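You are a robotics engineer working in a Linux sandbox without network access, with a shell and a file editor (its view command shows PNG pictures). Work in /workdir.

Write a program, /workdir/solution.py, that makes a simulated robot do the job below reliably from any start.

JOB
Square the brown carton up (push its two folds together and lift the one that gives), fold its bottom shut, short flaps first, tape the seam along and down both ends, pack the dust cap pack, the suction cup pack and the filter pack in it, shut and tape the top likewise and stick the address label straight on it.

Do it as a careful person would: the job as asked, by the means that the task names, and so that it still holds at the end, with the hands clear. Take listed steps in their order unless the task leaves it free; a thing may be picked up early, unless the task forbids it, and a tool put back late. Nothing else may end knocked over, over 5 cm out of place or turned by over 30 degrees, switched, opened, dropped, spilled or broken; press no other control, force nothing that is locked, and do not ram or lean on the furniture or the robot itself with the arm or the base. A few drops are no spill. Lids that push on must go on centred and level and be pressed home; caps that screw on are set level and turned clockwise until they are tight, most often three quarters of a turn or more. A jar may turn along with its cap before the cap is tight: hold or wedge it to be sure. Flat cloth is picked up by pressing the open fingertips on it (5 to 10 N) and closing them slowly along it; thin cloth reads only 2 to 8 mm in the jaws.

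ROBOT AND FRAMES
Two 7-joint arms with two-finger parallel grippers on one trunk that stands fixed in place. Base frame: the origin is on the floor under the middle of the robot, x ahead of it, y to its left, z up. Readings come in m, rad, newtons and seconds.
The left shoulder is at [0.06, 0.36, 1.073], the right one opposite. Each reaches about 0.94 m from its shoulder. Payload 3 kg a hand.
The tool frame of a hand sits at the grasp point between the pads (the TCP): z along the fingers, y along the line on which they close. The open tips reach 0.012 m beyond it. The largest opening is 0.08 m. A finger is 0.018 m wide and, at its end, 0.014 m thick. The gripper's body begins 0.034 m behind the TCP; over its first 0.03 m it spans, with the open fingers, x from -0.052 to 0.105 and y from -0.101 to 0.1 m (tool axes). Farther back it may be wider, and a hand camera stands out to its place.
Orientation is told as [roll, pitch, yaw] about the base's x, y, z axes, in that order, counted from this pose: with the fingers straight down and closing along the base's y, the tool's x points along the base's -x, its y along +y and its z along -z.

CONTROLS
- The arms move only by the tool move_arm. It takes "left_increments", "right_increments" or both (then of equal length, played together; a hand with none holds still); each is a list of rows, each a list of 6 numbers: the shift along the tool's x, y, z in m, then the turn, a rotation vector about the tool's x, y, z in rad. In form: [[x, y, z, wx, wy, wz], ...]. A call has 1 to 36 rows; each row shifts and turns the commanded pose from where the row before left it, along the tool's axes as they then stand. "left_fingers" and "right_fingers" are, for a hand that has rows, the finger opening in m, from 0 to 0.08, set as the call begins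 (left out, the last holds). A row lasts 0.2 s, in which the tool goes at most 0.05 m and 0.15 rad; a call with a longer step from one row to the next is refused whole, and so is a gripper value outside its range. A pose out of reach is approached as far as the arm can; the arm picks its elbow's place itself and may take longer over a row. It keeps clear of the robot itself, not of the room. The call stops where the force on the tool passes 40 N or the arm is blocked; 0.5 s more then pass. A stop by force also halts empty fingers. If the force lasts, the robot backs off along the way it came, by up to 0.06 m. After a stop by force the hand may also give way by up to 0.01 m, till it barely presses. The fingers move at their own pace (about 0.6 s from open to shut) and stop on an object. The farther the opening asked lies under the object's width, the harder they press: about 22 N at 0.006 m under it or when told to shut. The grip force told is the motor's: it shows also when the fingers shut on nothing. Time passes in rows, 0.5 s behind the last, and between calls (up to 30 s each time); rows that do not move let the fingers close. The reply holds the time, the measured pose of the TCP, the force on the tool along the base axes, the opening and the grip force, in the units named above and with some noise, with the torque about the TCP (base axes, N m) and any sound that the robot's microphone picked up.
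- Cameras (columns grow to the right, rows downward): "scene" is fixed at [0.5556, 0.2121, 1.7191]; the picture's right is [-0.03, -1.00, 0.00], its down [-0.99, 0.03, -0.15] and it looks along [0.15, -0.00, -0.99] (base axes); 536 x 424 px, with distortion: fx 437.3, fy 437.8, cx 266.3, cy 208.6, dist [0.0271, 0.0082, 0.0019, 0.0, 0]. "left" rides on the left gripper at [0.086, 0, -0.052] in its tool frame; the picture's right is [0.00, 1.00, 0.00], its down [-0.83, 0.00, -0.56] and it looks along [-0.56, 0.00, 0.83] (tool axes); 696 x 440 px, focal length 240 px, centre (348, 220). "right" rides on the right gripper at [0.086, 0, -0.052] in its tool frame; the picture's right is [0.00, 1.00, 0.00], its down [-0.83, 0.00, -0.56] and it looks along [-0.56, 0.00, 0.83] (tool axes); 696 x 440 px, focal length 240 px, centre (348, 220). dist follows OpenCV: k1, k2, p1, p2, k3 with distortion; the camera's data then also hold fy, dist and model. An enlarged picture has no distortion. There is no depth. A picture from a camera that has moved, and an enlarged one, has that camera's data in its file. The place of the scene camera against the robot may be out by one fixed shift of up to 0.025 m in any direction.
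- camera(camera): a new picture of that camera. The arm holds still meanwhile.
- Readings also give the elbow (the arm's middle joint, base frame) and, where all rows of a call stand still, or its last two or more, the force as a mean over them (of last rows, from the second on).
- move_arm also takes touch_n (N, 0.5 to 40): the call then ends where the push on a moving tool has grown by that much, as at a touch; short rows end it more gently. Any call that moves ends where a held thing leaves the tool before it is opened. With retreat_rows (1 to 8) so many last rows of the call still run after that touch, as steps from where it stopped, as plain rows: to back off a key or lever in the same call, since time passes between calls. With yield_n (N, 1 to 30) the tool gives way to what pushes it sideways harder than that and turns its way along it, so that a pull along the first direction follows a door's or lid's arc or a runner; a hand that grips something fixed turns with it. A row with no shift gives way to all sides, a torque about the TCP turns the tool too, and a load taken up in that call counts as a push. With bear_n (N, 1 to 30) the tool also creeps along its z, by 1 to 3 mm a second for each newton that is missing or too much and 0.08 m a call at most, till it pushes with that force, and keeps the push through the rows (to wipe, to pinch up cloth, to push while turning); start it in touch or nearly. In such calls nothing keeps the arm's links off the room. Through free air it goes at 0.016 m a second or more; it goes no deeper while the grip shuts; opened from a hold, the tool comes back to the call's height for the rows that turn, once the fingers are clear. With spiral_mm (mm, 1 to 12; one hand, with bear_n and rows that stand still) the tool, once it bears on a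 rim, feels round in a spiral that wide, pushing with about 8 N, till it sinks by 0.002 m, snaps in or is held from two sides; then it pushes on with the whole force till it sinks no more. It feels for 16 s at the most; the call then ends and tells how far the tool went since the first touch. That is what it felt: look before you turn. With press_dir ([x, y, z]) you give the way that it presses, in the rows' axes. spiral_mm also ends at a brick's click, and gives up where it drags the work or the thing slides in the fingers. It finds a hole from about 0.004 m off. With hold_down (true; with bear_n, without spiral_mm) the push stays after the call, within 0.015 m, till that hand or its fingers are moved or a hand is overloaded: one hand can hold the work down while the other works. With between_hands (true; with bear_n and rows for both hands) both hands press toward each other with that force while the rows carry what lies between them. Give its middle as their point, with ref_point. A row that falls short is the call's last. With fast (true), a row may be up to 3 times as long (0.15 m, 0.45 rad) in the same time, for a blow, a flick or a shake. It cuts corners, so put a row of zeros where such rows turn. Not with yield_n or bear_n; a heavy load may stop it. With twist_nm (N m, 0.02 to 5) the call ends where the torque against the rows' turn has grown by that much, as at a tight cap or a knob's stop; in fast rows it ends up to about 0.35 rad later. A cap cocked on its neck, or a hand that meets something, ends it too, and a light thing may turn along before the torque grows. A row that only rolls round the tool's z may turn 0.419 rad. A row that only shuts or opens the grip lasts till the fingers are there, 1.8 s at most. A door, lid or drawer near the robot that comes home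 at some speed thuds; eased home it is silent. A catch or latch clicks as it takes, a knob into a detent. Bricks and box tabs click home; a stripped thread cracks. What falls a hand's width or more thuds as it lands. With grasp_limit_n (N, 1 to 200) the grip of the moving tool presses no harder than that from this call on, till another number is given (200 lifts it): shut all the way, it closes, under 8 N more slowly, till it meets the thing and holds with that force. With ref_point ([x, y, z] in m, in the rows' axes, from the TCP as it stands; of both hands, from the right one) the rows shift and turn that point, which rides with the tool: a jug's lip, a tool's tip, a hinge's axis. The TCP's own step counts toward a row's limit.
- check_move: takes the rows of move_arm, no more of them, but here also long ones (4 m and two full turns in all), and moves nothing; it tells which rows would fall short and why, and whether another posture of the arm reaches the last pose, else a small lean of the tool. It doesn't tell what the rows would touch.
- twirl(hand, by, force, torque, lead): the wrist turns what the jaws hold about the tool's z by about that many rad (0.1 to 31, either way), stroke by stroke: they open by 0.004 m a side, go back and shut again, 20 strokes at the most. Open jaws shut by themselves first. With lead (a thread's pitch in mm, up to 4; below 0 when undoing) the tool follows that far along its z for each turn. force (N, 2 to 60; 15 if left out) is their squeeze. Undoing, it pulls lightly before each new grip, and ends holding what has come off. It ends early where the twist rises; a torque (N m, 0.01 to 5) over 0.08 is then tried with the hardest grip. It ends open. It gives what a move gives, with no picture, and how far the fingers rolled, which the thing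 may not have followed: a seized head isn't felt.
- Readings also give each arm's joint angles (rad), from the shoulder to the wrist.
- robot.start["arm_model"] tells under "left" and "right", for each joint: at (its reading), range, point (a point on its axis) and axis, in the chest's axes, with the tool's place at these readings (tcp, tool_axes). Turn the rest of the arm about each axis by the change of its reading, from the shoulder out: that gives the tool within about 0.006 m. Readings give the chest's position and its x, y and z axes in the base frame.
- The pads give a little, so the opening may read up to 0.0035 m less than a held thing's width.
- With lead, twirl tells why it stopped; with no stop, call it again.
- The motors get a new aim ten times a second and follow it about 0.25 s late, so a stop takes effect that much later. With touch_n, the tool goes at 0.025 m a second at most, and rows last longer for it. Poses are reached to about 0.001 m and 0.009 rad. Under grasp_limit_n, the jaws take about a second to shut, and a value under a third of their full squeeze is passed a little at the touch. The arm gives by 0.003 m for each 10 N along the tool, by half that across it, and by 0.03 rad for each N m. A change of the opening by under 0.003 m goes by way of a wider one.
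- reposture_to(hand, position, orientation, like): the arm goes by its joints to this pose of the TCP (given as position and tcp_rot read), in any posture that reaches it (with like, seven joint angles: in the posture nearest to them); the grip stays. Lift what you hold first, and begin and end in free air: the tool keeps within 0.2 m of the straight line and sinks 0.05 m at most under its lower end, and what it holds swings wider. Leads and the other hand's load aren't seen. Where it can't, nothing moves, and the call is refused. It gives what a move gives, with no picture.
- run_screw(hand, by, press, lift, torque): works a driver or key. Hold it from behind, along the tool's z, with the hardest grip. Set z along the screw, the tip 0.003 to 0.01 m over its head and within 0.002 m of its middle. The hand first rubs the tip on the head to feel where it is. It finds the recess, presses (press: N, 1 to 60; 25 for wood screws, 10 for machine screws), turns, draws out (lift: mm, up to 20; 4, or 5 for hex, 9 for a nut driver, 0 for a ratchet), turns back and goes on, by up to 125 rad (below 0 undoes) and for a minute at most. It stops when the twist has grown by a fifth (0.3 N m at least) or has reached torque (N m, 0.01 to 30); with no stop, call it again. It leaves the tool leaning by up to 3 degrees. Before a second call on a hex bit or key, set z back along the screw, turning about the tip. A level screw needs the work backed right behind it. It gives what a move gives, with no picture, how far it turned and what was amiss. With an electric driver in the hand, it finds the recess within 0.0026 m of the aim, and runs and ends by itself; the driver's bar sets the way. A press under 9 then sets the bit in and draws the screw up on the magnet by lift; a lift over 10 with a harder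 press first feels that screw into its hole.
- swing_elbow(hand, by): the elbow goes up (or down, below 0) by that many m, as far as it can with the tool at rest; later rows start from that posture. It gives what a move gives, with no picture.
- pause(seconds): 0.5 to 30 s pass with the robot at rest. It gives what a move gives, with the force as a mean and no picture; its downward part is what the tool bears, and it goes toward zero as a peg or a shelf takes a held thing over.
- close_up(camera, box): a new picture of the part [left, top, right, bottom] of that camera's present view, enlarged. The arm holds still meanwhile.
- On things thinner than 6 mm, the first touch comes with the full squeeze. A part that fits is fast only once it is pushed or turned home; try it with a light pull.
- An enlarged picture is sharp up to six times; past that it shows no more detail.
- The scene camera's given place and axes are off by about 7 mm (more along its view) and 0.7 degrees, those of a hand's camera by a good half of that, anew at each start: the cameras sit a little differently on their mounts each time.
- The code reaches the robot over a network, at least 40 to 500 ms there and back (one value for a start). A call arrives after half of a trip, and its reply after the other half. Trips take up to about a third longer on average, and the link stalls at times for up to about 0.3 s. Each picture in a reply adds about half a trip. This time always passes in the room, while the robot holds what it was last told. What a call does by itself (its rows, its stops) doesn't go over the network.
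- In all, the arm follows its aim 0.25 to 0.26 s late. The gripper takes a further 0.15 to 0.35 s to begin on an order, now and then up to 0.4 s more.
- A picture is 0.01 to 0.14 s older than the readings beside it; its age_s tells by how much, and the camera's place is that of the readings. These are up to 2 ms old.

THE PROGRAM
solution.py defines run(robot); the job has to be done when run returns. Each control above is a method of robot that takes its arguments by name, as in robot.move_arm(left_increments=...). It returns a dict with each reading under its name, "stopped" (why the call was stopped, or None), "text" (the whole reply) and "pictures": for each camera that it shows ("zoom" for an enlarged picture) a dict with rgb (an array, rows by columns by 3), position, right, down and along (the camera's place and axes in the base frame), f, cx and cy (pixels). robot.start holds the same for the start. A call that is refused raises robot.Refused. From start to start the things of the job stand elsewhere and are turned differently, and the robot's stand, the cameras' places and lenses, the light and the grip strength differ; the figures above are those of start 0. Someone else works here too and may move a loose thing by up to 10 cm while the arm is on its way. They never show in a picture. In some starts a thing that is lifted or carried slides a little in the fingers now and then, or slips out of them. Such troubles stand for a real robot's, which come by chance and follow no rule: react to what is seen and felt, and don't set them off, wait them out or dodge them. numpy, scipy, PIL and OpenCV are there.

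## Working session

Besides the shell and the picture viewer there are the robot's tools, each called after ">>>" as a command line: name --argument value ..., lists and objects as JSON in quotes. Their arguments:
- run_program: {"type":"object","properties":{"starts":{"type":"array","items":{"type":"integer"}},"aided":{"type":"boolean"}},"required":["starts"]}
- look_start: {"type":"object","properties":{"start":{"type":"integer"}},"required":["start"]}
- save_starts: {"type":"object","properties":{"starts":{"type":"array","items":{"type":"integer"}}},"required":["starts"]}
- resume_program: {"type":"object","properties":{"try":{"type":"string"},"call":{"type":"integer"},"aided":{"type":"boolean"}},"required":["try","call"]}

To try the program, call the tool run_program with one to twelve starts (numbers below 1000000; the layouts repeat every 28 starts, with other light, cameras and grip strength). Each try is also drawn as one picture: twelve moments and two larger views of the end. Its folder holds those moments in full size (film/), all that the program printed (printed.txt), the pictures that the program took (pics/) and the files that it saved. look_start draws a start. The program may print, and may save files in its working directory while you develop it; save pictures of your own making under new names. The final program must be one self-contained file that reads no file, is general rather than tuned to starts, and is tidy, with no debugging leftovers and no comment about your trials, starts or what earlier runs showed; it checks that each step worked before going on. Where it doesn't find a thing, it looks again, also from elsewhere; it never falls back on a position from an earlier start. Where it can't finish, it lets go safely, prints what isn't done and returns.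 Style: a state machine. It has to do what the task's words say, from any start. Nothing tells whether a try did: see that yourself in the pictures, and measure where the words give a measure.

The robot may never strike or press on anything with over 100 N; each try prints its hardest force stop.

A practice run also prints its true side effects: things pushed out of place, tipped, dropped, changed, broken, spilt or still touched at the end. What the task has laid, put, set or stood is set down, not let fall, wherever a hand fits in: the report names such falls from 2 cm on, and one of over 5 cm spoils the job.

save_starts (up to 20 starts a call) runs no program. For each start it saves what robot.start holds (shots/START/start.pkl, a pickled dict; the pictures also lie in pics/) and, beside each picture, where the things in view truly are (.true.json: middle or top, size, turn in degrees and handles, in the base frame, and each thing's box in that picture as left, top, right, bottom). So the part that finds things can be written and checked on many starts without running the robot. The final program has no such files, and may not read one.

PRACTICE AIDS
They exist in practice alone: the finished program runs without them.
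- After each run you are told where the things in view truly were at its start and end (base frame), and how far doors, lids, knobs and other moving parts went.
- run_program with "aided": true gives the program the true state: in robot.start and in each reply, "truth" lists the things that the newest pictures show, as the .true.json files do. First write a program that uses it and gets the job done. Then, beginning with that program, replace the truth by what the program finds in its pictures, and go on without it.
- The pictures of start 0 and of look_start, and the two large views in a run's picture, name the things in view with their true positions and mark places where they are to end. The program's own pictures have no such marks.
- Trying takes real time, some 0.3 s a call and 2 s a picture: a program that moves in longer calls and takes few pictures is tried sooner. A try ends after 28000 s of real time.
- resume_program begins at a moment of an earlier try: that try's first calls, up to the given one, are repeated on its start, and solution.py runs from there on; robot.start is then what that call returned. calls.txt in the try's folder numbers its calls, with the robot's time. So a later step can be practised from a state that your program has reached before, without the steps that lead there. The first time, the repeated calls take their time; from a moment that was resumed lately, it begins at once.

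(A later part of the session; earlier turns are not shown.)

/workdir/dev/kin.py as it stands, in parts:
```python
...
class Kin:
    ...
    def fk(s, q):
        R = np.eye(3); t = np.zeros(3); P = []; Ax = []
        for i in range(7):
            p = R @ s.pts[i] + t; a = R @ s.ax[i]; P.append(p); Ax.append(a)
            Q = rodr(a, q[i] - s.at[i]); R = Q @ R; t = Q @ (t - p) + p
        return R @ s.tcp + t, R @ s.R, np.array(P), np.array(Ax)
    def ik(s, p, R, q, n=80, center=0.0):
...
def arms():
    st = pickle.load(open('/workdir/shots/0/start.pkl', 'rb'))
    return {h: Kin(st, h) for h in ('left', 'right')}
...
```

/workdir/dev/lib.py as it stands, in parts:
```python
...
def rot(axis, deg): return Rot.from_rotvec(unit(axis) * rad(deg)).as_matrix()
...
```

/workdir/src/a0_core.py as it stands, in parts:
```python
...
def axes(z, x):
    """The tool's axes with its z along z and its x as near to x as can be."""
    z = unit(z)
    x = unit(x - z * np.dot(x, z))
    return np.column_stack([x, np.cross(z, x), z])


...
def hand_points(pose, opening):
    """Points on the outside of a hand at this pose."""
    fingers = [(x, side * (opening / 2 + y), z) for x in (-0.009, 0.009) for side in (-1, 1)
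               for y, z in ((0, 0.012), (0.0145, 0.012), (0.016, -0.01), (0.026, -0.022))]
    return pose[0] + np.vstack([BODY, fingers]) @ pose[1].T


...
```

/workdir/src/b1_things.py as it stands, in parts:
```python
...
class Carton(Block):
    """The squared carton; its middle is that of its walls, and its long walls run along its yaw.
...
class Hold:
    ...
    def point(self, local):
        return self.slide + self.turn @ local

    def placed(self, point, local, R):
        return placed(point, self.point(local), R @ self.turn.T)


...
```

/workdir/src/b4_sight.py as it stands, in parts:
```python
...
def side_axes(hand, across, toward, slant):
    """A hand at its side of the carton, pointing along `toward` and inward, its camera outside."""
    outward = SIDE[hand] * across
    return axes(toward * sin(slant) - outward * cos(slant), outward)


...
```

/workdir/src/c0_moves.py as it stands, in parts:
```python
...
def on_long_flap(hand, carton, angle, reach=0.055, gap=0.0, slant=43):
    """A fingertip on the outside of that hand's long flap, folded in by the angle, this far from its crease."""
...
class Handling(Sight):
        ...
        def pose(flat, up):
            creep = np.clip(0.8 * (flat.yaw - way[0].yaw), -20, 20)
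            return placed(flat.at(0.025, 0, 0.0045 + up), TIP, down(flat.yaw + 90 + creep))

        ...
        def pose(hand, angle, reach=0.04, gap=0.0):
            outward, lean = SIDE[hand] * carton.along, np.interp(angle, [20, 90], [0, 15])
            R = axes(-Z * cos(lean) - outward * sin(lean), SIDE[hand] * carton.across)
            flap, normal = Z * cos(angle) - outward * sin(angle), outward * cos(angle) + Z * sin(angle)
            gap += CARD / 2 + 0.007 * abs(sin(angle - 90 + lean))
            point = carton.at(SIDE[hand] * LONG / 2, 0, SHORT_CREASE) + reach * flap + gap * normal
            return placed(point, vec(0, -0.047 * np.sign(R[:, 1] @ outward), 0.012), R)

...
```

View /workdir/view/a.png

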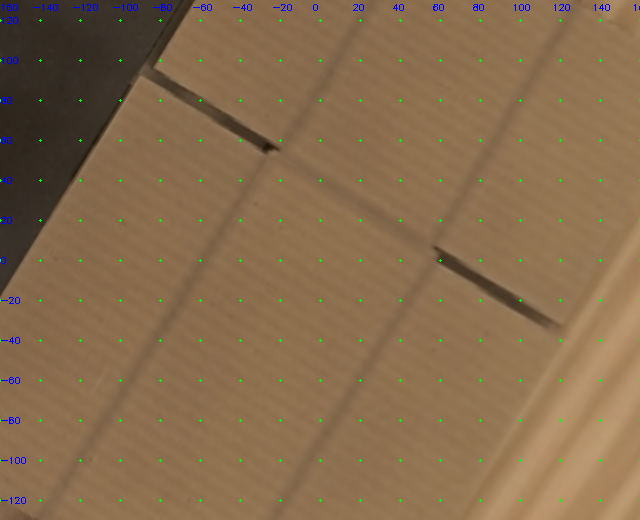

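```bash
cd /workdir; cat > dev/cl.py <<'E'
import sys; sys.path.insert(0,'/workdir/dev')
from kin import Kin, arms
from dv import *
K=arms()
def wrist(h,q):
    p,R,P,A=K[h].fk(q); a,b=A[4],A[5]; W=P[5]+b*((P[4]-P[5])@b); E=P[3]+A[3]*((W-P[3])@A[3]); f=a*np.sign(a@(W-E))
    return p,R,E,W,f,b
SG=None
def spheres(h,q,opening=.04):
    p,R,E,W,f,b=wrist(h,q); s=SG*b; w7=p-0.2104*R[:,2]; out=[]
    def cap(a,b,r,name): out.extend([(*(a+(b-a)*t),r,name) for t in np.linspace(0,1,8)])
    cap(SHOULDER[h],E,.07,0); cap(E,W-.22*f,.058,1); cap(W-.2*f+.03*s,W-.1*f+.075*s,.04,2); cap(W-.1*f+.075*s,W+.078*s,.04,2); cap(W+.075*s,W-.01*s,.052,3); cap(W,w7,.048,4); cap(w7-.035*R[:,2],p-.14*R[:,2],.047,5)
    out+=[(*x,.001,6) for x in hand_points((p,R),opening)[:len(BODY)]]
    return np.array(out)
q=[0.913,1.007,-0.513,1.138,1.447,1.044,-1.749]; SG=np.sign(wrist('right',q)[5][2])
NAMES='upper fore link5 disc link6 link7 hand gunhandle gunroll gunfront'.split()
def gun_spheres(pose,hold=GUN_HOLD):
    L=[((u,0,0),.014,7) for u in np.linspace(0,.105,6)]+[((-.0715+.04*cos(a),.028+.04*sin(a),z),.013,8) for a in range(0,360,30) for z in(-.012,.018)]+[((x,y,z),.008,9) for x,y in((-.178,-.036),(-.137,-.036),(-.08,-.022),(-.02,-.008)) for z in(-.018,.026)]
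    return np.array([(*(pose[0]+pose[1]@hold.point(vec(*x))),r,n) for x,r,n in L])
def clearance(A,B):
    d=np.linalg.norm(A[:,None,:3]-B[None,:,:3],axis=2)-A[:,None,3]-B[None,:,3]; i,j=np.unravel_index(d.argmin(),d.shape); return round(d.min()*1000),NAMES[int(A[i,4])],NAMES[int(B[j,4])]
def family(h,pose,q0,n=9,step=.22):
    "postures along the self-motion"
    k=K[h]; q,e=k.ik(*pose,q0); out=[q] if e<1e-3 else []
    for sg in(1,-1):
        c=q.copy(); prev=None
        for i in range(n):
            p,R,P,A=k.fk(c); J=np.vstack([np.cross(A,p-P).T,A.T]); v=np.linalg.svd(J)[2][-1]; v*=np.sign(v@prev) if prev is not None else sg*np.sign(v[2]); prev=v
            c2,e=k.ik(*pose,np.clip(c+step*v,k.lo,k.hi))
            if e>1e-3 or np.linalg.norm(c2-c)<.05: break
            c=c2; out=out+[c] if sg>0 else [c]+out
    return out
E
cat > /tmp/a.py <<'E'
from cl import *
print(K['right'].lo,K['right'].hi)
C=Carton((.625,.201),32,UPENDED_SHUT); top=.0505
def gun(a,up,lean): return GUN_HOLD.placed(C.at(a,0,top+up),ROLLER,rot(C.across,lean)@axes(-C.across,Z))
p,R=on_long_flap('right',C,90,.06); seam=(C.at(.043,-.008,.0645),R)
def holding(up,sl=102): return placed(C.at(0,0.05,SHORT_CREASE+CARD/2+up),UPPER_EDGE,side_axes('left',C.across,-Z,sl))
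for q in family('right',seam,q,12,.3):
    S=spheres('right',q); print(q.round(2),wrist('right',q)[2].round(2),[clearance(S,gun_spheres(gun(*g))) for g in((-.088,.012,-5),(-.1,.012,-15),(-.103,.012,-28))])
print()
ql=family('left',holding(0),K['left'].at,0)[0]; print(ql)
for a in (0,30):
  for q in family('right',on_long_flap('right',C,a,FLAP,0,50),q,12,.5): print(a,q.round(2),wrist('right',q)[2].round(2),clearance(spheres('right',q),spheres('left',ql)))
E
cd dev; python3 /tmp/a.py 2>&1 || (cp /tmp/a.py a_.py; python3 a_.py)
```

```text
Traceback (most recent call last):
  File "/tmp/a.py", line 1, in <module>
    from cl import *
ModuleNotFoundError: No module named 'cl'
[-2.862 -1.728 -2.862  0.105 -2.862 -0.576 -3.648] [2.862 1.728 2.862 3.037 2.862 3.124 2.077]
[ 1.27  1.73 -1.76  1.16  2.61  1.63 -1.48] [ 0.23 -0.08  1.04] [(-11, 'link5', 'gunhandle'), (-26, 'link5', 'gunhandle'), (-31, 'link5', 'gunhandle')]
[ 1.28  1.62 -1.63  1.15  2.46  1.58 -1.54] [ 0.23 -0.08  1.06] [(-16, 'link5', 'gunhandle'), (-29, 'link5', 'gunhandle'), (-34, 'link5', 'gunhandle')]
[ 1.28  1.5  -1.46  1.13  2.28  1.5  -1.6 ] [ 0.23 -0.08  1.09] [(-17, 'link5', 'gunhandle'), (-30, 'link5', 'gunhandle'), (-34, 'link5', 'gunhandle')]
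[ 1.25  1.37 -1.29  1.12  2.1   1.41 -1.65] [ 0.23 -0.09  1.11] [(-19, 'link5', 'gunhandle'), (-26, 'link5', 'gunhandle'), (-31, 'link5', 'gunhandle')]
[ 1.2   1.26 -1.1   1.11  1.92  1.32 -1.68] [ 0.24 -0.1   1.13] [(-15, 'link5', 'gunhandle'), (-23, 'link5', 'gunhandle'), (-26, 'link5', 'gunhandle')]
[ 1.13  1.17 -0.91  1.1   1.75  1.23 -1.7 ] [ 0.25 -0.11  1.15] [(-12, 'link5', 'gunhandle'), (-14, 'link5', 'gunhandle'), (-15, 'link5', 'gunhandle')]
[ 1.05  1.09 -0.72  1.1   1.58  1.13 -1.71] [ 0.26 -0.12  1.17] [(-6, 'link5', 'gunhandle'), (-5, 'link5', 'gunhandle'), (1, 'link5', 'gunhandle')]
[ 0.95  1.03 -0.51  1.1   1.41  1.05 -1.71] [ 0.27 -0.13  1.18] [(1, 'link5', 'gunhandle'), (5, 'link5', 'gunhandle'), (16, 'fore', 'gunhandle')]
[ 0.84  0.98 -0.31  1.1   1.25  0.96 -1.69] [ 0.28 -0.15  1.18] [(8, 'link5', 'gunhandle'), (15, 'link5', 'gunhandle'), (26, 'hand', 'gunfront')]
[ 0.73  0.96 -0.11  1.11  1.08  0.89 -1.66] [ 0.29 -0.16  1.19] [(8, 'hand', 'gunfront'), (21, 'hand', 'gunfront'), (26, 'hand', 'gunfront')]
[ 0.61  0.96  0.09  1.13  0.91  0.82 -1.61] [ 0.31 -0.18  1.19] [(8, 'hand', 'gunfront'), (21, 'hand', 'gunfront'), (26, 'hand', 'gunfront')]
[ 0.5   0.97  0.28  1.14  0.73  0.76 -1.56] [ 0.32 -0.19  1.19] [(8, 'hand', 'gunfront'), (21, 'hand', 'gunfront'), (26, 'hand', 'gunfront')]
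[ 0.39  1.    0.46  1.16  0.54  0.71 -1.48] [ 0.33 -0.21  1.18] [(7, 'disc', 'gunfront'), (21, 'hand', 'gunfront'), (26, 'hand', 'gunfront')]
[ 0.29  1.05  0.62  1.17  0.34  0.67 -1.39] [ 0.34 -0.23  1.17] [(2, 'disc', 'gunfront'), (21, 'hand', 'gunfront'), (26, 'hand', 'gunfront')]
[ 0.2   1.11  0.77  1.18  0.13  0.65 -1.3 ] [ 0.35 -0.24  1.16] [(-1, 'disc', 'gunfront'), (21, 'hand', 'gunfront'), (26, 'hand', 'gunfront')]
[ 0.13  1.19  0.91  1.18 -0.09  0.65 -1.19] [ 0.36 -0.26  1.15] [(-2, 'disc', 'gunfront'), (20, 'disc', 'gunfront'), (26, 'hand', 'gunfront')]
[ 0.07  1.27  1.05  1.17 -0.31  0.67 -1.09] [ 0.37 -0.27  1.13] [(1, 'disc', 'gunfront'), (18, 'disc', 'gunfront'), (26, 'hand', 'gunfront')]
[ 0.02  1.37  1.18  1.16 -0.53  0.71 -0.99] [ 0.37 -0.28  1.11] [(6, 'disc', 'gunfront'), (19, 'disc', 'gunfront'), (26, 'hand', 'gunfront')]
[-0.01  1.47  1.32  1.14 -0.75  0.76 -0.91] [ 0.38 -0.28  1.08] [(8, 'hand', 'gunfront'), (21, 'hand', 'gunfront'), (26, 'hand', 'gunfront')]
[-0.02  1.59  1.47  1.12 -0.96  0.84 -0.84] [ 0.38 -0.28  1.06] [(8, 'hand', 'gunfront'), (21, 'hand', 'gunfront'), (26, 'hand', 'gunfront')]

[-0.001  0.275  0.252  2.094 -0.262  0.95  -0.595]
0 [ 1.07  1.72 -2.    1.06  2.65  1.81 -1.4 ] [ 0.28 -0.12  1.06] (49, 'hand', 'link7')
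0 [ 1.1   1.64 -1.88  1.05  2.5   1.77 -1.45] [ 0.27 -0.11  1.08] (49, 'hand', 'link7')
0 [ 1.12  1.45 -1.59  1.02  2.18  1.65 -1.54] [ 0.27 -0.11  1.11] (49, 'hand', 'link7')
0 [ 1.09  1.27 -1.29  1.    1.87  1.51 -1.59] [ 0.27 -0.12  1.15] (48, 'disc', 'link7')
0 [ 1.01  1.11 -0.97  1.    1.56  1.37 -1.61] [ 0.28 -0.14  1.17] (48, 'disc', 'link7')
0 [ 0.88  0.99 -0.64  1.    1.27  1.23 -1.59] [ 0.29 -0.16  1.19] (48, 'disc', 'link7')
0 [ 0.72  0.91 -0.3   1.02  0.99  1.11 -1.55] [ 0.3  -0.18  1.2 ] (49, 'hand', 'link7')
0 [ 0.53  0.89  0.05  1.04  0.71  1.01 -1.47] [ 0.31 -0.21  1.21] (49, 'hand', 'link7')
0 [ 0.34  0.92  0.38  1.06  0.42  0.94 -1.37] [ 0.33 -0.23  1.2 ] (49, 'hand', 'link7')
0 [ 0.17  0.99  0.68  1.08  0.11  0.9  -1.25] [ 0.35 -0.26  1.19] (49, 'hand', 'link7')
0 [ 0.04  1.12  0.96  1.07 -0.23  0.91 -1.1 ] [ 0.36 -0.28  1.17] (49, 'hand', 'link7')
0 [-0.04  1.27  1.23  1.05 -0.58  0.97 -0.97] [ 0.37 -0.29  1.14] (49, 'hand', 'link7')
0 [-0.07  1.45  1.5   1.03 -0.92  1.08 -0.87] [ 0.38 -0.3   1.11] (49, 'hand', 'link7')
0 [-0.05  1.63  1.79  1.01 -1.25  1.22 -0.81] [ 0.38 -0.3   1.07] (49, 'hand', 'link7')
0 [-0.02  1.72  1.95  1.   -1.42  1.3  -0.79] [ 0.38 -0.29  1.06] (49, 'hand', 'link7')
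30 [ 1.17  1.55 -1.72  1.04  2.33  1.67 -1.47] [ 0.26 -0.1   1.09] (18, 'hand', 'hand')
30 [ 1.17  1.36 -1.43  1.02  2.02  1.54 -1.54] [ 0.26 -0.11  1.13] (18, 'disc', 'link7')
30 [ 1.11  1.19 -1.12  1.01  1.71  1.39 -1.58] [ 0.26 -0.12  1.16] (15, 'disc', 'link7')
30 [ 1.    1.05 -0.79  1.01  1.42  1.25 -1.58] [ 0.27 -0.14  1.18] (15, 'disc', 'link7')
30 [ 0.85  0.95 -0.45  1.02  1.13  1.12 -1.55] [ 0.29 -0.16  1.2 ] (17, 'disc', 'link7')
30 [ 0.67  0.91 -0.11  1.04  0.85  1.01 -1.48] [ 0.3  -0.18  1.2 ] (18, 'hand', 'hand')
30 [ 0.48  0.91  0.22  1.06  0.56  0.92 -1.39] [ 0.32 -0.21  1.2 ] (18, 'hand', 'hand')
30 [ 0.3   0.96  0.53  1.08  0.25  0.87 -1.28] [ 0.33 -0.23  1.2 ] (18, 'hand', 'hand')
30 [ 0.15  1.06  0.82  1.09 -0.08  0.85 -1.13] [ 0.35 -0.26  1.18] (18, 'hand', 'hand')
30 [ 0.04  1.2   1.09  1.07 -0.42  0.89 -0.99] [ 0.36 -0.27  1.15] (18, 'hand', 'hand')
30 [-0.01  1.37  1.35  1.05 -0.77  0.98 -0.87] [ 0.37 -0.28  1.12] (18, 'hand', 'hand')
30 [-0.02  1.55  1.63  1.02 -1.11  1.11 -0.79] [ 0.38 -0.28  1.08] (18, 'hand', 'hand')
30 [ 0.02  1.73  1.92  1.01 -1.43  1.25 -0.75] [ 0.37 -0.28  1.05] (18, 'hand', 'hand')
```

```bash
cd /workdir; wc -l src/*.py dev/*.py; cat src/a0_core.py
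```

```text
   266 src/a0_core.py
    53 src/b1_things.py
   141 src/b2_edges.py
   170 src/b3_find.py
   120 src/b4_sight.py
   258 src/c0_moves.py
   160 src/c1_tools.py
   223 src/d0_packs.py
   257 src/e0_job.py
    12 dev/a_.py
    32 dev/cl.py
    77 dev/dm.py
    64 dev/dry.py
    91 dev/dv.py
     6 dev/ed.py
    14 dev/k1.py
    13 dev/k2.py
    14 dev/k3.py
    33 dev/k4.py
    14 dev/k5.py
    55 dev/kin.py
    19 dev/lay.py
    21 dev/lays.py
   177 dev/lib.py
    24 dev/long1.py
    29 dev/long2.py
    14 dev/mont.py
     4 dev/s1.py
    15 dev/scan1.py
    24 dev/short1.py
    33 dev/sq1.py
    34 dev/sq2.py
    29 dev/sq3.py
    27 dev/stand1.py
    18 dev/t1.py
    25 dev/t2.py
    25 dev/tape1.py
    29 dev/tape2.py
    29 dev/tape3.py
    12 dev/tp.py
  2661 total
import copy
import math
import re
from collections import Counter, namedtuple

import cv2
import numpy as np
from scipy.stats import theilslopes
from scipy.spatial.transform import Rotation

X, Y, Z = np.eye(3)
HANDS = ('left', 'right')
SIDE = {'left': 1, 'right': -1}
SHOULDER = {'left': np.array([0.06, 0.36, 1.073]), 'right': np.array([0.06, -0.36, 1.073])}
FINGERS_DOWN = np.diag([-1.0, 1.0, -1.0])
TABLE, ABOVE_ALL = 0.74, 1.06
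REST = {'left': (0.52, 0.56, 1.1), 'right': (0.45, -0.4, 1.1)}


# ---------------------------------------------------------------- geometry

def vec(*values):
    return np.array(values, float)


def unit(v):
    return np.asarray(v, float) / np.linalg.norm(v)


def sin(degrees):
    return math.sin(math.radians(degrees))


def cos(degrees):
    return math.cos(math.radians(degrees))


def rot(axis, degrees):
    return cv2.Rodrigues(unit(axis) * math.radians(degrees))[0]


def heading(degrees):
    return vec(cos(degrees), sin(degrees), 0)


def bearing(v):
    return math.degrees(math.atan2(v[1], v[0]))


def wrap(angle, middle=0.0, period=360.0):
    return (angle - middle + period / 2) % period - period / 2 + middle


def level(p, z):
    return vec(p[0], p[1], z)


def down(yaw=0.0):
    return rot(Z, yaw) @ FINGERS_DOWN


def axes(z, x):
    """The tool's axes with its z along z and its x as near to x as can be."""
    z = unit(z)
    x = unit(x - z * np.dot(x, z))
    return np.column_stack([x, np.cross(z, x), z])


def placed(point, local, R):
    """The tool pose with axes R that brings the tool's point `local` to `point`."""
    return point - R @ local, R


def tilt_and_yaw(hand, R):
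    """Splits a tool orientation into a tilt and a yaw within the range of that hand's wrist."""
    axis = vec(R[1, 2], -R[0, 2], 0)
    size = np.linalg.norm(axis)
    tilt = axis / size * math.atan2(size, -R[2, 2]) if size > 1e-9 else np.zeros(3)
    upright = cv2.Rodrigues(-tilt)[0] @ R
    return np.r_[tilt, math.radians(wrap(bearing(-upright[:, 0]), -50 if hand == 'left' else 70))]


def from_tilt_and_yaw(w):
    return cv2.Rodrigues(w[:3])[0] @ down(math.degrees(w[3]))


RIM = np.array([(a, b, 0) for a in range(-2, 3) for b in range(-2, 3) if 2 in (abs(a), abs(b))]) / 4


class Block:
    """A box that stands on the table; its size is length (along its yaw), width and height."""

    def __init__(self, middle, yaw, size):
        self.middle, self.yaw, self.size = level(middle, TABLE + size[2] / 2), yaw, np.array(size, float)
        self.axes = rot(Z, yaw)
        self.along, self.across = self.axes.T[:2]

    def at(self, along=0.0, across=0.0, up=0.0):
        return self.middle + along * self.along + across * self.across + up * Z

    def outline(self):
        """Points round its foot."""
        return level(self.middle, TABLE) + (RIM * self.size) @ self.axes.T

    def distance(self, points):
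        """From the nearest of the points to the box; below zero inside."""
        beyond = ((points - self.middle) @ self.axes)
        beyond[:, :2] = abs(beyond[:, :2])
        beyond -= self.size / 2
        return float((np.linalg.norm(np.maximum(beyond, 0), axis=1) + np.minimum(beyond.max(axis=1), 0)).min())

    def gap_to(self, other):
        return min(self.distance(other.outline()), other.distance(self.outline()))


# ---------------------------------------------------------------- the arms

BODY = np.array([(side * x, y, z) for side in (-1, 1) for x, z in ((0.021, -0.034), (0.031, -0.075), (0.03, -0.108))
                 for y in np.linspace(-0.102, 0.102, 13)]
                + [(x, y, z) for y in (-0.018, 0, 0.018)
                   for x, z in ((-0.054, -0.045), (-0.054, -0.085), (0.076, -0.062), (0.095, -0.049), (0.11, -0.069))]
                + [(0.046 * cos(a), 0.046 * sin(a), z) for a in range(0, 360, 30) for z in (-0.11, -0.16)])


def hand_points(pose, opening):
    """Points on the outside of a hand at this pose."""
    fingers = [(x, side * (opening / 2 + y), z) for x in (-0.009, 0.009) for side in (-1, 1)
               for y, z in ((0, 0.012), (0.0145, 0.012), (0.016, -0.01), (0.026, -0.022))]
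    return pose[0] + np.vstack([BODY, fingers]) @ pose[1].T


def reach_left(hand, pose):
    """How much farther the arm could stretch at this pose; below zero also where the wrist cannot turn so far."""
    p, R = pose
    wrist = p - 0.2104 * R[:, 2] - SHOULDER[hand]
    depth = wrist @ R[:, 2]
    stretch = math.hypot(np.linalg.norm(wrist - depth * R[:, 2]) - 0.088, depth)
    yaw = math.degrees(tilt_and_yaw(hand, R)[3]) - bearing(wrist)
    return 0.715 - stretch if abs(yaw + 45 * SIDE[hand]) < 145 else -1.0


def within_reach(hand, p, R):
    """The pose, drawn toward the shoulder as far as the arm's length asks."""
    while -1 < reach_left(hand, (p, R)) < 0.012:
        p = p + 0.005 * unit(level(SHOULDER[hand] - p, 0))
    return p, R


class Trouble(Exception):
    """A step did not go as planned."""


def require(condition, complaint):
    if not condition:
        raise Trouble(complaint)


class Arms:
    """Moves the hands through poses (position, axes) given in the base frame."""

    def __init__(self, robot):
        self.robot = robot
        self.reply = robot.start
        self.heard = ''

    def call(self, name, **arguments):
        try:
            reply = getattr(self.robot, name)(**arguments)
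        except self.robot.Refused as refusal:
            raise Trouble(f'{name} was refused: {refusal}')
        if 'left_position' in reply:
            self.reply = reply
        self.heard += ' '.join(re.findall(r'heard: (.*)', reply['text']))
        return reply

    def pose(self, hand):
        turn = Rotation.from_euler('xyz', self.reply[hand + '_tcp_rot']).as_matrix()
        return vec(*self.reply[hand + '_position']), turn @ FINGERS_DOWN

    def point(self, hand, local):
        p, R = self.pose(hand)
        return p + R @ local

    def force(self, hand):
        return vec(*self.reply[hand + '_wrist_force'])

    def gap(self, hand):
        return self.reply[hand + '_finger_gap']

    def _rows(self, ways, step, turn):
        """Rows of equal number for all hands; None in a pose keeps that part of the pose before."""
        now = {hand: self.pose(hand) for hand in ways}
        rows = {hand: [] for hand in ways}
        for i in range(max(map(len, ways.values()))):
            legs, count = {}, 1
            for hand, way in ways.items():
                p0, R0 = now[hand]
                p1, R1 = way[i] if i < len(way) else (None, None)
                p1, R1 = p0 if p1 is None else p1, R0 if R1 is None else R1
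                w0, w1 = tilt_and_yaw(hand, R0), tilt_and_yaw(hand, R1)
                if np.trace(R0.T @ R1) > 1:
                    w1[3] = wrap(w1[3], w0[3], 2 * math.pi)
                swing = np.linalg.norm(w1[:3] - w0[:3])
                angle = math.hypot(swing, abs(w1[3] - w0[3]) + swing * min(1, np.linalg.norm(w0[:3] + w1[:3]) / 4))
                count = max(count, math.ceil(np.linalg.norm(p1 - p0) / step - 0.05), math.ceil(angle / turn - 0.05))
                legs[hand] = p0, p1, w0, w1
            for hand, (p0, p1, w0, w1) in legs.items():
                for k in range(1, count + 1):
                    p, R = p0 + (p1 - p0) * k / count, from_tilt_and_yaw(w0 + (w1 - w0) * k / count)
                    before, turned = now[hand]
                    rows[hand].append([*(turned.T @ (p - before)), *Rotation.from_matrix(turned.T @ R).as_rotvec()])
                    now[hand] = p, R
        return rows

    def move(self, ways, fingers=None, step=0.04, turn=0.13, hold=0, press=None, **options):
        """Plays the ways {hand: [pose, ...]} together; tells whether a touch ended them.

        `press` is the direction of bear_n in the base frame."""
        rows = self._rows(ways, step, turn)
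        rows = {hand: np.array(r + [[0.0] * 6] * hold).tolist() for hand, r in rows.items()}
        first = next(iter(rows))
        for i in range(0, len(rows[first]), 36):
            arguments = {hand + '_increments': r[i:i + 36] for hand, r in rows.items()}
            if fingers is not None and i == 0:
                arguments.update({hand + '_fingers': fingers[hand] if isinstance(fingers, dict) else fingers
                                  for hand in rows})
            if press is not None:
                arguments['press_dir'] = (self.pose(first)[1].T @ unit(press)).tolist()
            reply = self.call('move_arm', **arguments, **options)
            if reply['stopped']:
                if 'touch_n' in options and 'as was asked' in reply['stopped']:
                    return True
                raise Trouble(reply['stopped'])
            for metres, radians in re.findall(r'short by ([\d.]+) m and ([\d.]+) rad', reply['text']):
                if float(metres) > 0.006 or float(radians) > 0.04:
                    raise Trouble('a pose was out of reach')
        return False

    def go(self, hand, *way, **options):
        return self.move({hand: list(way)}, **options)

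    def shift(self, hand, by, **options):
        return self.go(hand, (self.pose(hand)[0] + by, None), **options)

    def shift_both(self, by, **options):
        return self.move({hand: [(self.pose(hand)[0] + by(hand), None)] for hand in HANDS}, **options)

    def travel(self, goals, **options):
        """Brings the hands {hand: pose} to their poses by way of a height that clears everything on the table."""
        def high(hand, p, R):
            return within_reach(hand, level(p, max(p[2], ABOVE_ALL)), R)

        self.move({hand: [high(hand, *self.pose(hand)), high(hand, *goal), within_reach(hand, *goal)]
                   for hand, goal in goals.items()}, **options)

    def withdraw(self, *hands):
        self.travel({hand: (vec(*REST[hand]), down(-20 * SIDE[hand])) for hand in hands})

    def grip(self, hand, opening, rows=5, **options):
        self.go(hand, (None, None), fingers=opening, hold=rows - 1, **options)

    def reposture(self, hand, pose, like):
        turn = Rotation.from_matrix(pose[1] @ FINGERS_DOWN).as_euler('xyz')
        reply = self.call('reposture_to', hand=hand, position=pose[0].tolist(), orientation=turn.tolist(), like=list(like))
        if reply['stopped']:
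            raise Trouble(reply['stopped'])
```

```bash
cd /workdir; cat src/b1_things.py; cat src/c0_moves.py
```

```text
# ---------------------------------------------------------------- the things

LONG, SHORT, FLAP, CARD = 0.2235, 0.153, 0.075, 0.004
SHORT_CREASE, LONG_CREASE = 0.0445, 0.0485
FLAT = (0.37, 0.246, 0.011)
PACKS = {'dust cap pack': (0.085, 0.052, 0.04), 'suction cup pack': (0.08, 0.05, 0.036), 'filter pack': (0.09, 0.048, 0.032)}
GUN = (0.307, 0.125, 0.058)
LABEL, FEEDER = (0.114, 0.076, 0.075), (0.118, 0.12, 0.075)

# How the squared carton can stand: the size of its hull, and the middle of its walls (along from the hull's, above the table).
Stance = namedtuple('Stance', 'size offset height top')
TUBE = Stance((0.247, 0.157, 0.2275), 0.0, 0.1135, 'wall')
UPENDED = Stance((0.2275, 0.157, 0.247), 0.0, 0.1235, 'open')
UPENDED_SHUT = Stance((0.2275, 0.157, 0.174), 0.0, 0.1235, 'shut')
ON_END = Stance((0.174, 0.157, 0.2275), 0.0365, 0.1135, 'wall')
UPRIGHT = Stance((0.2275, 0.157, 0.174), 0.0, 0.0505, 'open')
UPRIGHT_WIDE = Stance((0.2275, 0.157, 0.174), 0.0, 0.0505, 'left flap out')
UPRIGHT_SHUT = Stance((0.2275, 0.157, 0.101), 0.0, 0.0505, 'shut')


class Carton(Block):
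    """The squared carton; its middle is that of its walls, and its long walls run along its yaw.

    Its skew is how many degrees its corners are off square."""

    def __init__(self, middle, yaw, stance, skew=0.0):
        super().__init__(middle, yaw, stance.size)
        self.stance, self.skew = stance, skew
        self.hull = Block(self.at(-stance.offset), yaw, stance.size)
        self.middle = level(middle, TABLE + stance.height)


Table = namedtuple('Table', 'near right left')
TABLE_LENGTH = 1.2


class Hold:
    """How far a held thing has slid and turned from where it was meant to lie in the tool frame."""

    def __init__(self, slide=(0.0, 0.0, 0.0), turn=0.0):
        self.slide, self.angle, self.turn = vec(*slide), turn, rot(Y, turn)

    def point(self, local):
        return self.slide + self.turn @ local

    def placed(self, point, local, R):
        return placed(point, self.point(local), R @ self.turn.T)


def corners(block):
    return block.middle + np.array([(a, b, c) for a in (-1, 1) for b in (-1, 1) for c in (-1, 1)]) * block.size / 2 @ block.axes.T


# ---------------------------------------------------------------- handling the carton

ASKEW = 25

TIP = vec(0, 0, 0.012)
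UPPER_EDGE, LOWER_EDGE = vec(-0.009, 0, 0.012), vec(0.009, 0, 0.012)
INNER_EDGE = vec(0, 0.04, 0.0115)
ROLLER = vec(-0.1786, -0.032, 0.004)
GUN_HOLD = Hold(turn=-12)
TAPING_POSTURE = (-0.2, 0.8, 0.7, 1.4, -0.5, 0.9, -0.4)


def sliding_way(first, last, fixtures, packs):
    """Places on a way from the first to the last, bowed so that it keeps clear of other things."""
    def way(bow):
        return [Block(first.middle + s * (last.middle - first.middle) + sin(180 * s) * bow,
                      first.yaw + s * (last.yaw - first.yaw), first.size) for s in np.linspace(0, 1, 9)]

    def room(way, block):
        return np.clip(min(block.gap_to(place) for place in way[1:-1]), -0.01, 0.01)

    ways = [way(0 * X)] + [way(size * heading(angle)) for size in (0.015, 0.03) for angle in range(90, 271, 45)]
    return max(ways, key=lambda way: sum(5 * room(way, block) for block in fixtures) + sum(room(way, pack) for pack in packs))


def gun_grasp(gun, up=0.0, hold=GUN_HOLD):
    return hold.placed(level(gun.at(-0.037, -0.019), TABLE + 0.033 + up), np.zeros(3), down(gun.yaw))


def label_grasp(label, back=0.0, up=0.0):
    R = axes(label.along * cos(30) - Z * sin(30), -label.across)
    return placed(level(label.at(-0.015 - back), TABLE + LABEL[2] + 0.002 + up), vec(0, 0, 0.031), R)


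def on_long_flap(hand, carton, angle, reach=0.055, gap=0.0, slant=43):
    """A fingertip on the outside of that hand's long flap, folded in by the angle, this far from its crease."""
    outward = SIDE[hand] * carton.across
    flap, normal = Z * cos(angle) - outward * sin(angle), outward * cos(angle) + Z * sin(angle)
    R = side_axes(hand, rot(Z, -ASKEW if hand == 'right' else 0) @ carton.across, -Z, slant)
    gap += CARD / 2 + (0.009 * abs(normal @ R[:, 0]) if reach < FLAP else 0)
    point = carton.at(0.038, SIDE[hand] * SHORT / 2, LONG_CREASE) + reach * flap + gap * normal
    return placed(point, TIP + vec(0, -0.014 * np.sign(R[:, 1] @ carton.along), 0), R)


def spoke(flat, angle):
    """The direction from the flat carton's lower crease to its left fold, once that is lifted by the angle."""
    return Z * sin(angle) - flat.along * cos(angle)


def both(pose_of, values):
    """The ways of both hands through pose_of(hand, value)."""
    return {hand: [pose_of(hand, value) for value in values] for hand in HANDS}


def sweep(first, last, step):
    return np.linspace(first, last, max(1, math.ceil(abs(last - first) / step)) + 1)[1:]


class Handling(Sight):

    def drag(self, way):
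        """Slides the flat carton through these places under the left hand's fingertips."""
        def pose(flat, up):
            creep = np.clip(0.8 * (flat.yaw - way[0].yaw), -20, 20)
            return placed(flat.at(0.025, 0, 0.0045 + up), TIP, down(flat.yaw + 90 + creep))

        self.go('left', pose(way[0], 0.1), pose(way[0], 0.015), fingers=0.08)
        self.shift('left', -0.025 * Z, step=0.002, touch_n=3)
        self.shift('left', 0 * Z, hold=5, bear_n=8, press=-Z)
        up = self.pose('left')[0][2] - pose(way[0], 0)[0][2]
        self.go('left', *[pose(flat, up) for flat in way[1:]], step=0.007, turn=0.03, bear_n=8, press=-Z)
        self.shift('left', 0.03 * Z, step=0.01)

    def lifter(self, flat, point, tilt):
        """The left hand with the inside of its left fingertip at this point of the carton's left fold."""
        return placed(point, INNER_EDGE, rot(flat.across, -tilt) @ down(flat.yaw + 90))

    def push_open(self, flat):
        """Pushes the folds together and lifts the left one, until its long wall stands nearly upright."""
        def stop(out, up):
            return level(flat.at(FLAT[0] / 2 + out), TABLE + up), rot(flat.across, 48) @ down(flat.yaw)

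        def lifter(up):
            return self.lifter(flat, level(flat.at(-FLAT[0] / 2 - 0.012), TABLE + up), 10)

        self.move({'left': [lifter(0.1), lifter(0.012)], 'right': [stop(0.025, 0.15), stop(0.025, 0.025)]},
                  fingers={'left': 0.08, 'right': 0.04})
        for hand, up in (('left', 0.001), ('right', 0.003)):
            self.shift(hand, -0.018 * Z, step=0.001, touch_n=2)
            self.shift(hand, up * Z)
        self.shift_both(lambda h: (0.026 if h == 'left' else -0.011) * flat.along, step=0.003)
        angles = (0, 1, 3, 6, 9, 12, 15, 19, 24, 30, 38, 46, 54, 62, 69, 75)
        for first, last in zip(angles, angles[1:]):
            start = self.point('left', INNER_EDGE) - LONG * spoke(flat, first)
            push = self.force('left') @ spoke(flat, first)
            if first > 20 and push < 1:
                raise Trouble('the fold slipped off the finger')
            inward = np.clip(0.0006 * (np.interp(last, [16, 28, 80], [20, 9, 7]) - push), -0.004, 0.004)
            self.go('left', *[self.lifter(flat, start + (LONG - inward * (a - first) / (last - first)) * spoke(flat, a),
                                          np.interp(a, [0, 30, 50, 75], [10, 20, 20, 6]))
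                              for a in sweep(first, last, min(2, (last - first) / 3))])
        self.shift('left', 0 * Z, hold=5, bear_n=8, press=-spoke(flat, 85))
        self.shift('right', 0.1 * flat.along + 0.12 * Z)

    def bend_walls(self, flat, farthest):
        """Bends the opened carton well past square and keeps it there, so that it springs back to square.

        The left fingertip rides on the upper left edge; the right hand props the upper right one."""
        def arc(first, last, share=1.0):
            start = self.point('left', INNER_EDGE)
            return [start + LONG * (spoke(flat, a) - spoke(flat, first)) * vec(share, share, 1) for a in sweep(first, last, 1.5)]

        def lifter(points):
            return [self.lifter(flat, point, 6) for point in points]

        def prop(point):
            return placed(point + (SHORT + 0.003) * flat.along, vec(-0.009, 0, 0), side_axes('right', -flat.along, -Z, 42))

        def bear(first, last, newtons):
            self.go('left', *lifter(arc(first, last)), hold=3, bear_n=newtons, press=-spoke(flat, (first + last) / 2))

        def angle():
            return 90 + math.degrees(math.acos(min(1, (self.point('left', INNER_EDGE)[2] - TABLE - 0.002) / LONG)))

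        self.go('right', (level(flat.at(0.42), 1.0), side_axes('right', -flat.along, -Z, 60)))
        for first in (82, 92, 102):
            bear(first, first + 10, 6)
        way = arc(angle(), farthest, 0.8)
        self.go('right', prop(way[-1] + 0.04 * flat.along), prop(way[-1]), step=0.02)
        self.go('left', *lifter(way))
        self.call('pause', seconds=30)
        way = arc(angle(), 122)
        self.move({'left': lifter(way), 'right': [prop(point) for point in way]})
        bear(angle(), 110, 4)
        bear(angle(), 91, 4)
        self.shift('left', 0.012 * Z, step=0.001)
        self.shift('left', 0.08 * Z)

    def carry(self, carton, goal, tip, grip=(0.0, 0.0)):
        """Squeezes the long walls between both hands and sets the carton down at the goal.

        On the way it is tipped away from the robot by `tip` degrees. `grip` is where it is held: along, up."""
        lean = -55 if tip else -10

        def grasp(hand, spread, lean=lean, rise=0.0):
            toward = -Z * cos(lean) - carton.along * sin(lean)
            point = carton.at(grip[0], SIDE[hand] * (SHORT / 2 + CARD / 2 + spread), grip[1] + rise)
            return placed(point, UPPER_EDGE, side_axes(hand, carton.across, toward, 42))

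        self.move({h: [grasp(h, 0.06, lean / 2, 0.14), grasp(h, 0.035, rise=0.04), grasp(h, 0.018)] for h in HANDS}, fingers=0.04)
        self.move(both(grasp, [0.003]), step=0.003)
        squeeze = dict(bear_n=7, between_hands=True)
        self.shift_both(lambda h: 0 * Z, hold=10, **squeeze)
        held = {hand: self.pose(hand) for hand in HANDS}
        width = (self.point('left', UPPER_EDGE) - self.point('right', UPPER_EDGE)) @ carton.across
        require(abs(width - SHORT) < 0.02, 'the carton is not between the hands')

        def carried(hand, state):
            middle, yaw, angle = state
            turn = rot(Z, yaw - carton.yaw) @ rot(carton.across, angle)
            return middle + turn @ (held[hand][0] - carton.middle), turn @ held[hand][1]

        high = TABLE + 0.18 if tip else carton.middle[2] + 0.015
        way = [(level(carton.middle, high), carton.yaw, 0)]
        way += [(level(carton.middle + s * (goal.middle - carton.middle), high),
                 carton.yaw + s * (goal.yaw - carton.yaw), tip * s) for s in sweep(0, 1, 1 / 15)]
        self.move(both(carried, way + [(goal.at(up=0.008), goal.yaw, tip)]), step=0.015, **squeeze)
        for up in (0.003, 0.001, -0.001, -0.003, -0.005, -0.007):
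            self.move(both(carried, [(goal.at(up=up), goal.yaw, tip)]), step=0.001, hold=3, **squeeze)
            if self.force('left')[2] + self.force('right')[2] > 2:
                break
        self.shift_both(lambda h: SIDE[h] * 0.012 * goal.across, step=0.003)
        self.shift_both(lambda h: SIDE[h] * 0.03 * goal.across + 0.09 * Z)

    def fold_short_flaps(self, carton):
        """Each hand bends one short flap in well past level, so that it springs back less."""
        def pose(hand, angle, reach=0.04, gap=0.0):
            outward, lean = SIDE[hand] * carton.along, np.interp(angle, [20, 90], [0, 15])
            R = axes(-Z * cos(lean) - outward * sin(lean), SIDE[hand] * carton.across)
            flap, normal = Z * cos(angle) - outward * sin(angle), outward * cos(angle) + Z * sin(angle)
            gap += CARD / 2 + 0.007 * abs(sin(angle - 90 + lean))
            point = carton.at(SIDE[hand] * LONG / 2, 0, SHORT_CREASE) + reach * flap + gap * normal
            return placed(point, vec(0, -0.047 * np.sign(R[:, 1] @ outward), 0.012), R)

        self.move({h: [(level(self.pose(h)[0], carton.middle[2] + 0.19), None), pose(h, 0, 0.14, 0.014), pose(h, 0, 0.045, 0.014)]
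                   for h in HANDS}, fingers=0.08)
        self.move(both(pose, sweep(-5, 124, 5)))
        self.call('pause', seconds=6)
        self.move(both(pose, sweep(124, 55, 8)))
        self.shift_both(lambda h: 0.09 * Z)

    def cover_short_flaps(self, carton):
        """The left hand keeps the short flaps down until the right long flap has begun to cover them."""
        def on_edge(angle, gap=0.0):
            return on_long_flap('right', carton, angle, FLAP, gap, 50)

        def holding(up):
            return placed(carton.at(0, 0.05, SHORT_CREASE + CARD / 2 + up), UPPER_EDGE, side_axes('left', carton.across, -Z, 102))

        self.go('right', on_long_flap('right', carton, 0, 0.11, 0.025), on_edge(0, 0.02), fingers=0.002)
        self.go('left', holding(0.13), holding(0.045), fingers=0.08)
        self.go('left', holding(-0.002), step=0.004)
        self.go('right', on_edge(0, -0.002), step=0.003)
        self.shift('right', 0 * Z, hold=5, bear_n=10, press=-Z)
        for first in (0, 15):
            offset = self.pose('right')[0] - on_edge(first)[0]
            self.go('right', *[(on_edge(a)[0] + offset, None) for a in sweep(first, first + 15, 2)],
                    bear_n=10, press=-Z * cos(first + 15) - carton.across * sin(first + 15))
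        self.go('left', holding(0.125), step=0.015)

    def fold_long_flaps(self, carton, left_angle):
        """Folds the right long flap on from 30 degrees, then the left one. The right hand ends on the seam and keeps both shut."""
        self.go('left', on_long_flap('left', carton, left_angle, 0.115, 0.035), on_long_flap('left', carton, left_angle, gap=0.015),
                fingers=0.03)
        self.go('right', *[on_long_flap('right', carton, a, np.interp(a, [32, 62], [FLAP, 0.06]), 0, np.interp(a, [32, 62], [50, 43]))
                           for a in sweep(32, 90, 3)])
        self.shift('right', 0 * Z, hold=6, bear_n=12, press=-Z, hold_down=True)
        self.go('left', *[on_long_flap('left', carton, a) for a in sweep(left_angle - 5, 92, 4)], hold=2)
        self.shift('left', 0 * Z, hold=6, bear_n=15, press=-Z, hold_down=True)
        to_seam = (carton.middle - self.point('right', LOWER_EDGE)) @ carton.across
        self.shift('right', to_seam * carton.across, step=0.003, hold=2, bear_n=5, press=-Z, fingers=0.05)
        self.shift('right', 0 * Z, hold=8, bear_n=13, press=-Z, hold_down=True)
        self.shift('left', 0.02 * Z, step=0.004)
        self.shift('left', 0.1 * Z + 0.12 * carton.across)

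    def open_left_flap(self, carton):
        """Bends the left long flap outward to make room for a hand; the right hand steadies the carton."""
        def hook(angle, reach=0.055, gap=0.0):
            flap, normal = Z * cos(angle) + carton.across * sin(angle), Z * sin(angle) - carton.across * cos(angle)
            point = carton.at(-0.02, SHORT / 2, LONG_CREASE) + reach * flap + (CARD / 2 + gap) * normal
            return placed(point, LOWER_EDGE, side_axes('left', carton.across, -Z, 70))

        def pinch(up):
            return carton.at(-0.03, -SHORT / 2, LONG_CREASE + FLAP + up), down(carton.yaw)

        self.move({'left': [hook(0, 0.13, 0.018), hook(0, 0.055, 0.018)], 'right': [pinch(0.05), pinch(-0.012)]}, fingers=0.03)
        self.grip('right', 0.0)
        self.shift('right', 0 * Z, hold=5, bear_n=6, press=-Z, hold_down=True)
        self.go('left', *[hook(a) for a in sweep(-10, 85, 5)])
        self.call('pause', seconds=5)
        self.go('left', *[hook(a) for a in sweep(85, 35, 10)], hook(35, 0.1, 0.04))
        self.grip('right', 0.03, 3)
        self.shift_both(lambda h: 0.08 * Z + (h == 'left') * 0.12 * carton.across)

    def lower_into(self, carton, along, roll, height):
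        """Sets the held pack down in the carton, with the hand rolled toward the far end and its camera over the open flap."""
        R = rot(carton.across, -roll) @ rot(carton.along, 10) @ axes(-Z, carton.across)
        end = level(carton.at(along, 0.001 + 0.004 * roll / 35), height)
        lead = 0.01 * roll / 35 * carton.along
        way = [(level(end + lead, 0.97), R), (level(end + lead, 0.85), R), (level(end, 0.835), R)]
        self.go('left', (level(self.pose('left')[0], 1.0), None), (level(end, 1.02), R))
        self.go('left', way[0])
        self.go('left', *way[1:], step=0.008)
        self.go('left', (end, R), step=0.002, touch_n=3)
        self.grip('left', self.gap('left') + 0.01, 4)
        self.go('left', *way[::-1], step=0.015)
```

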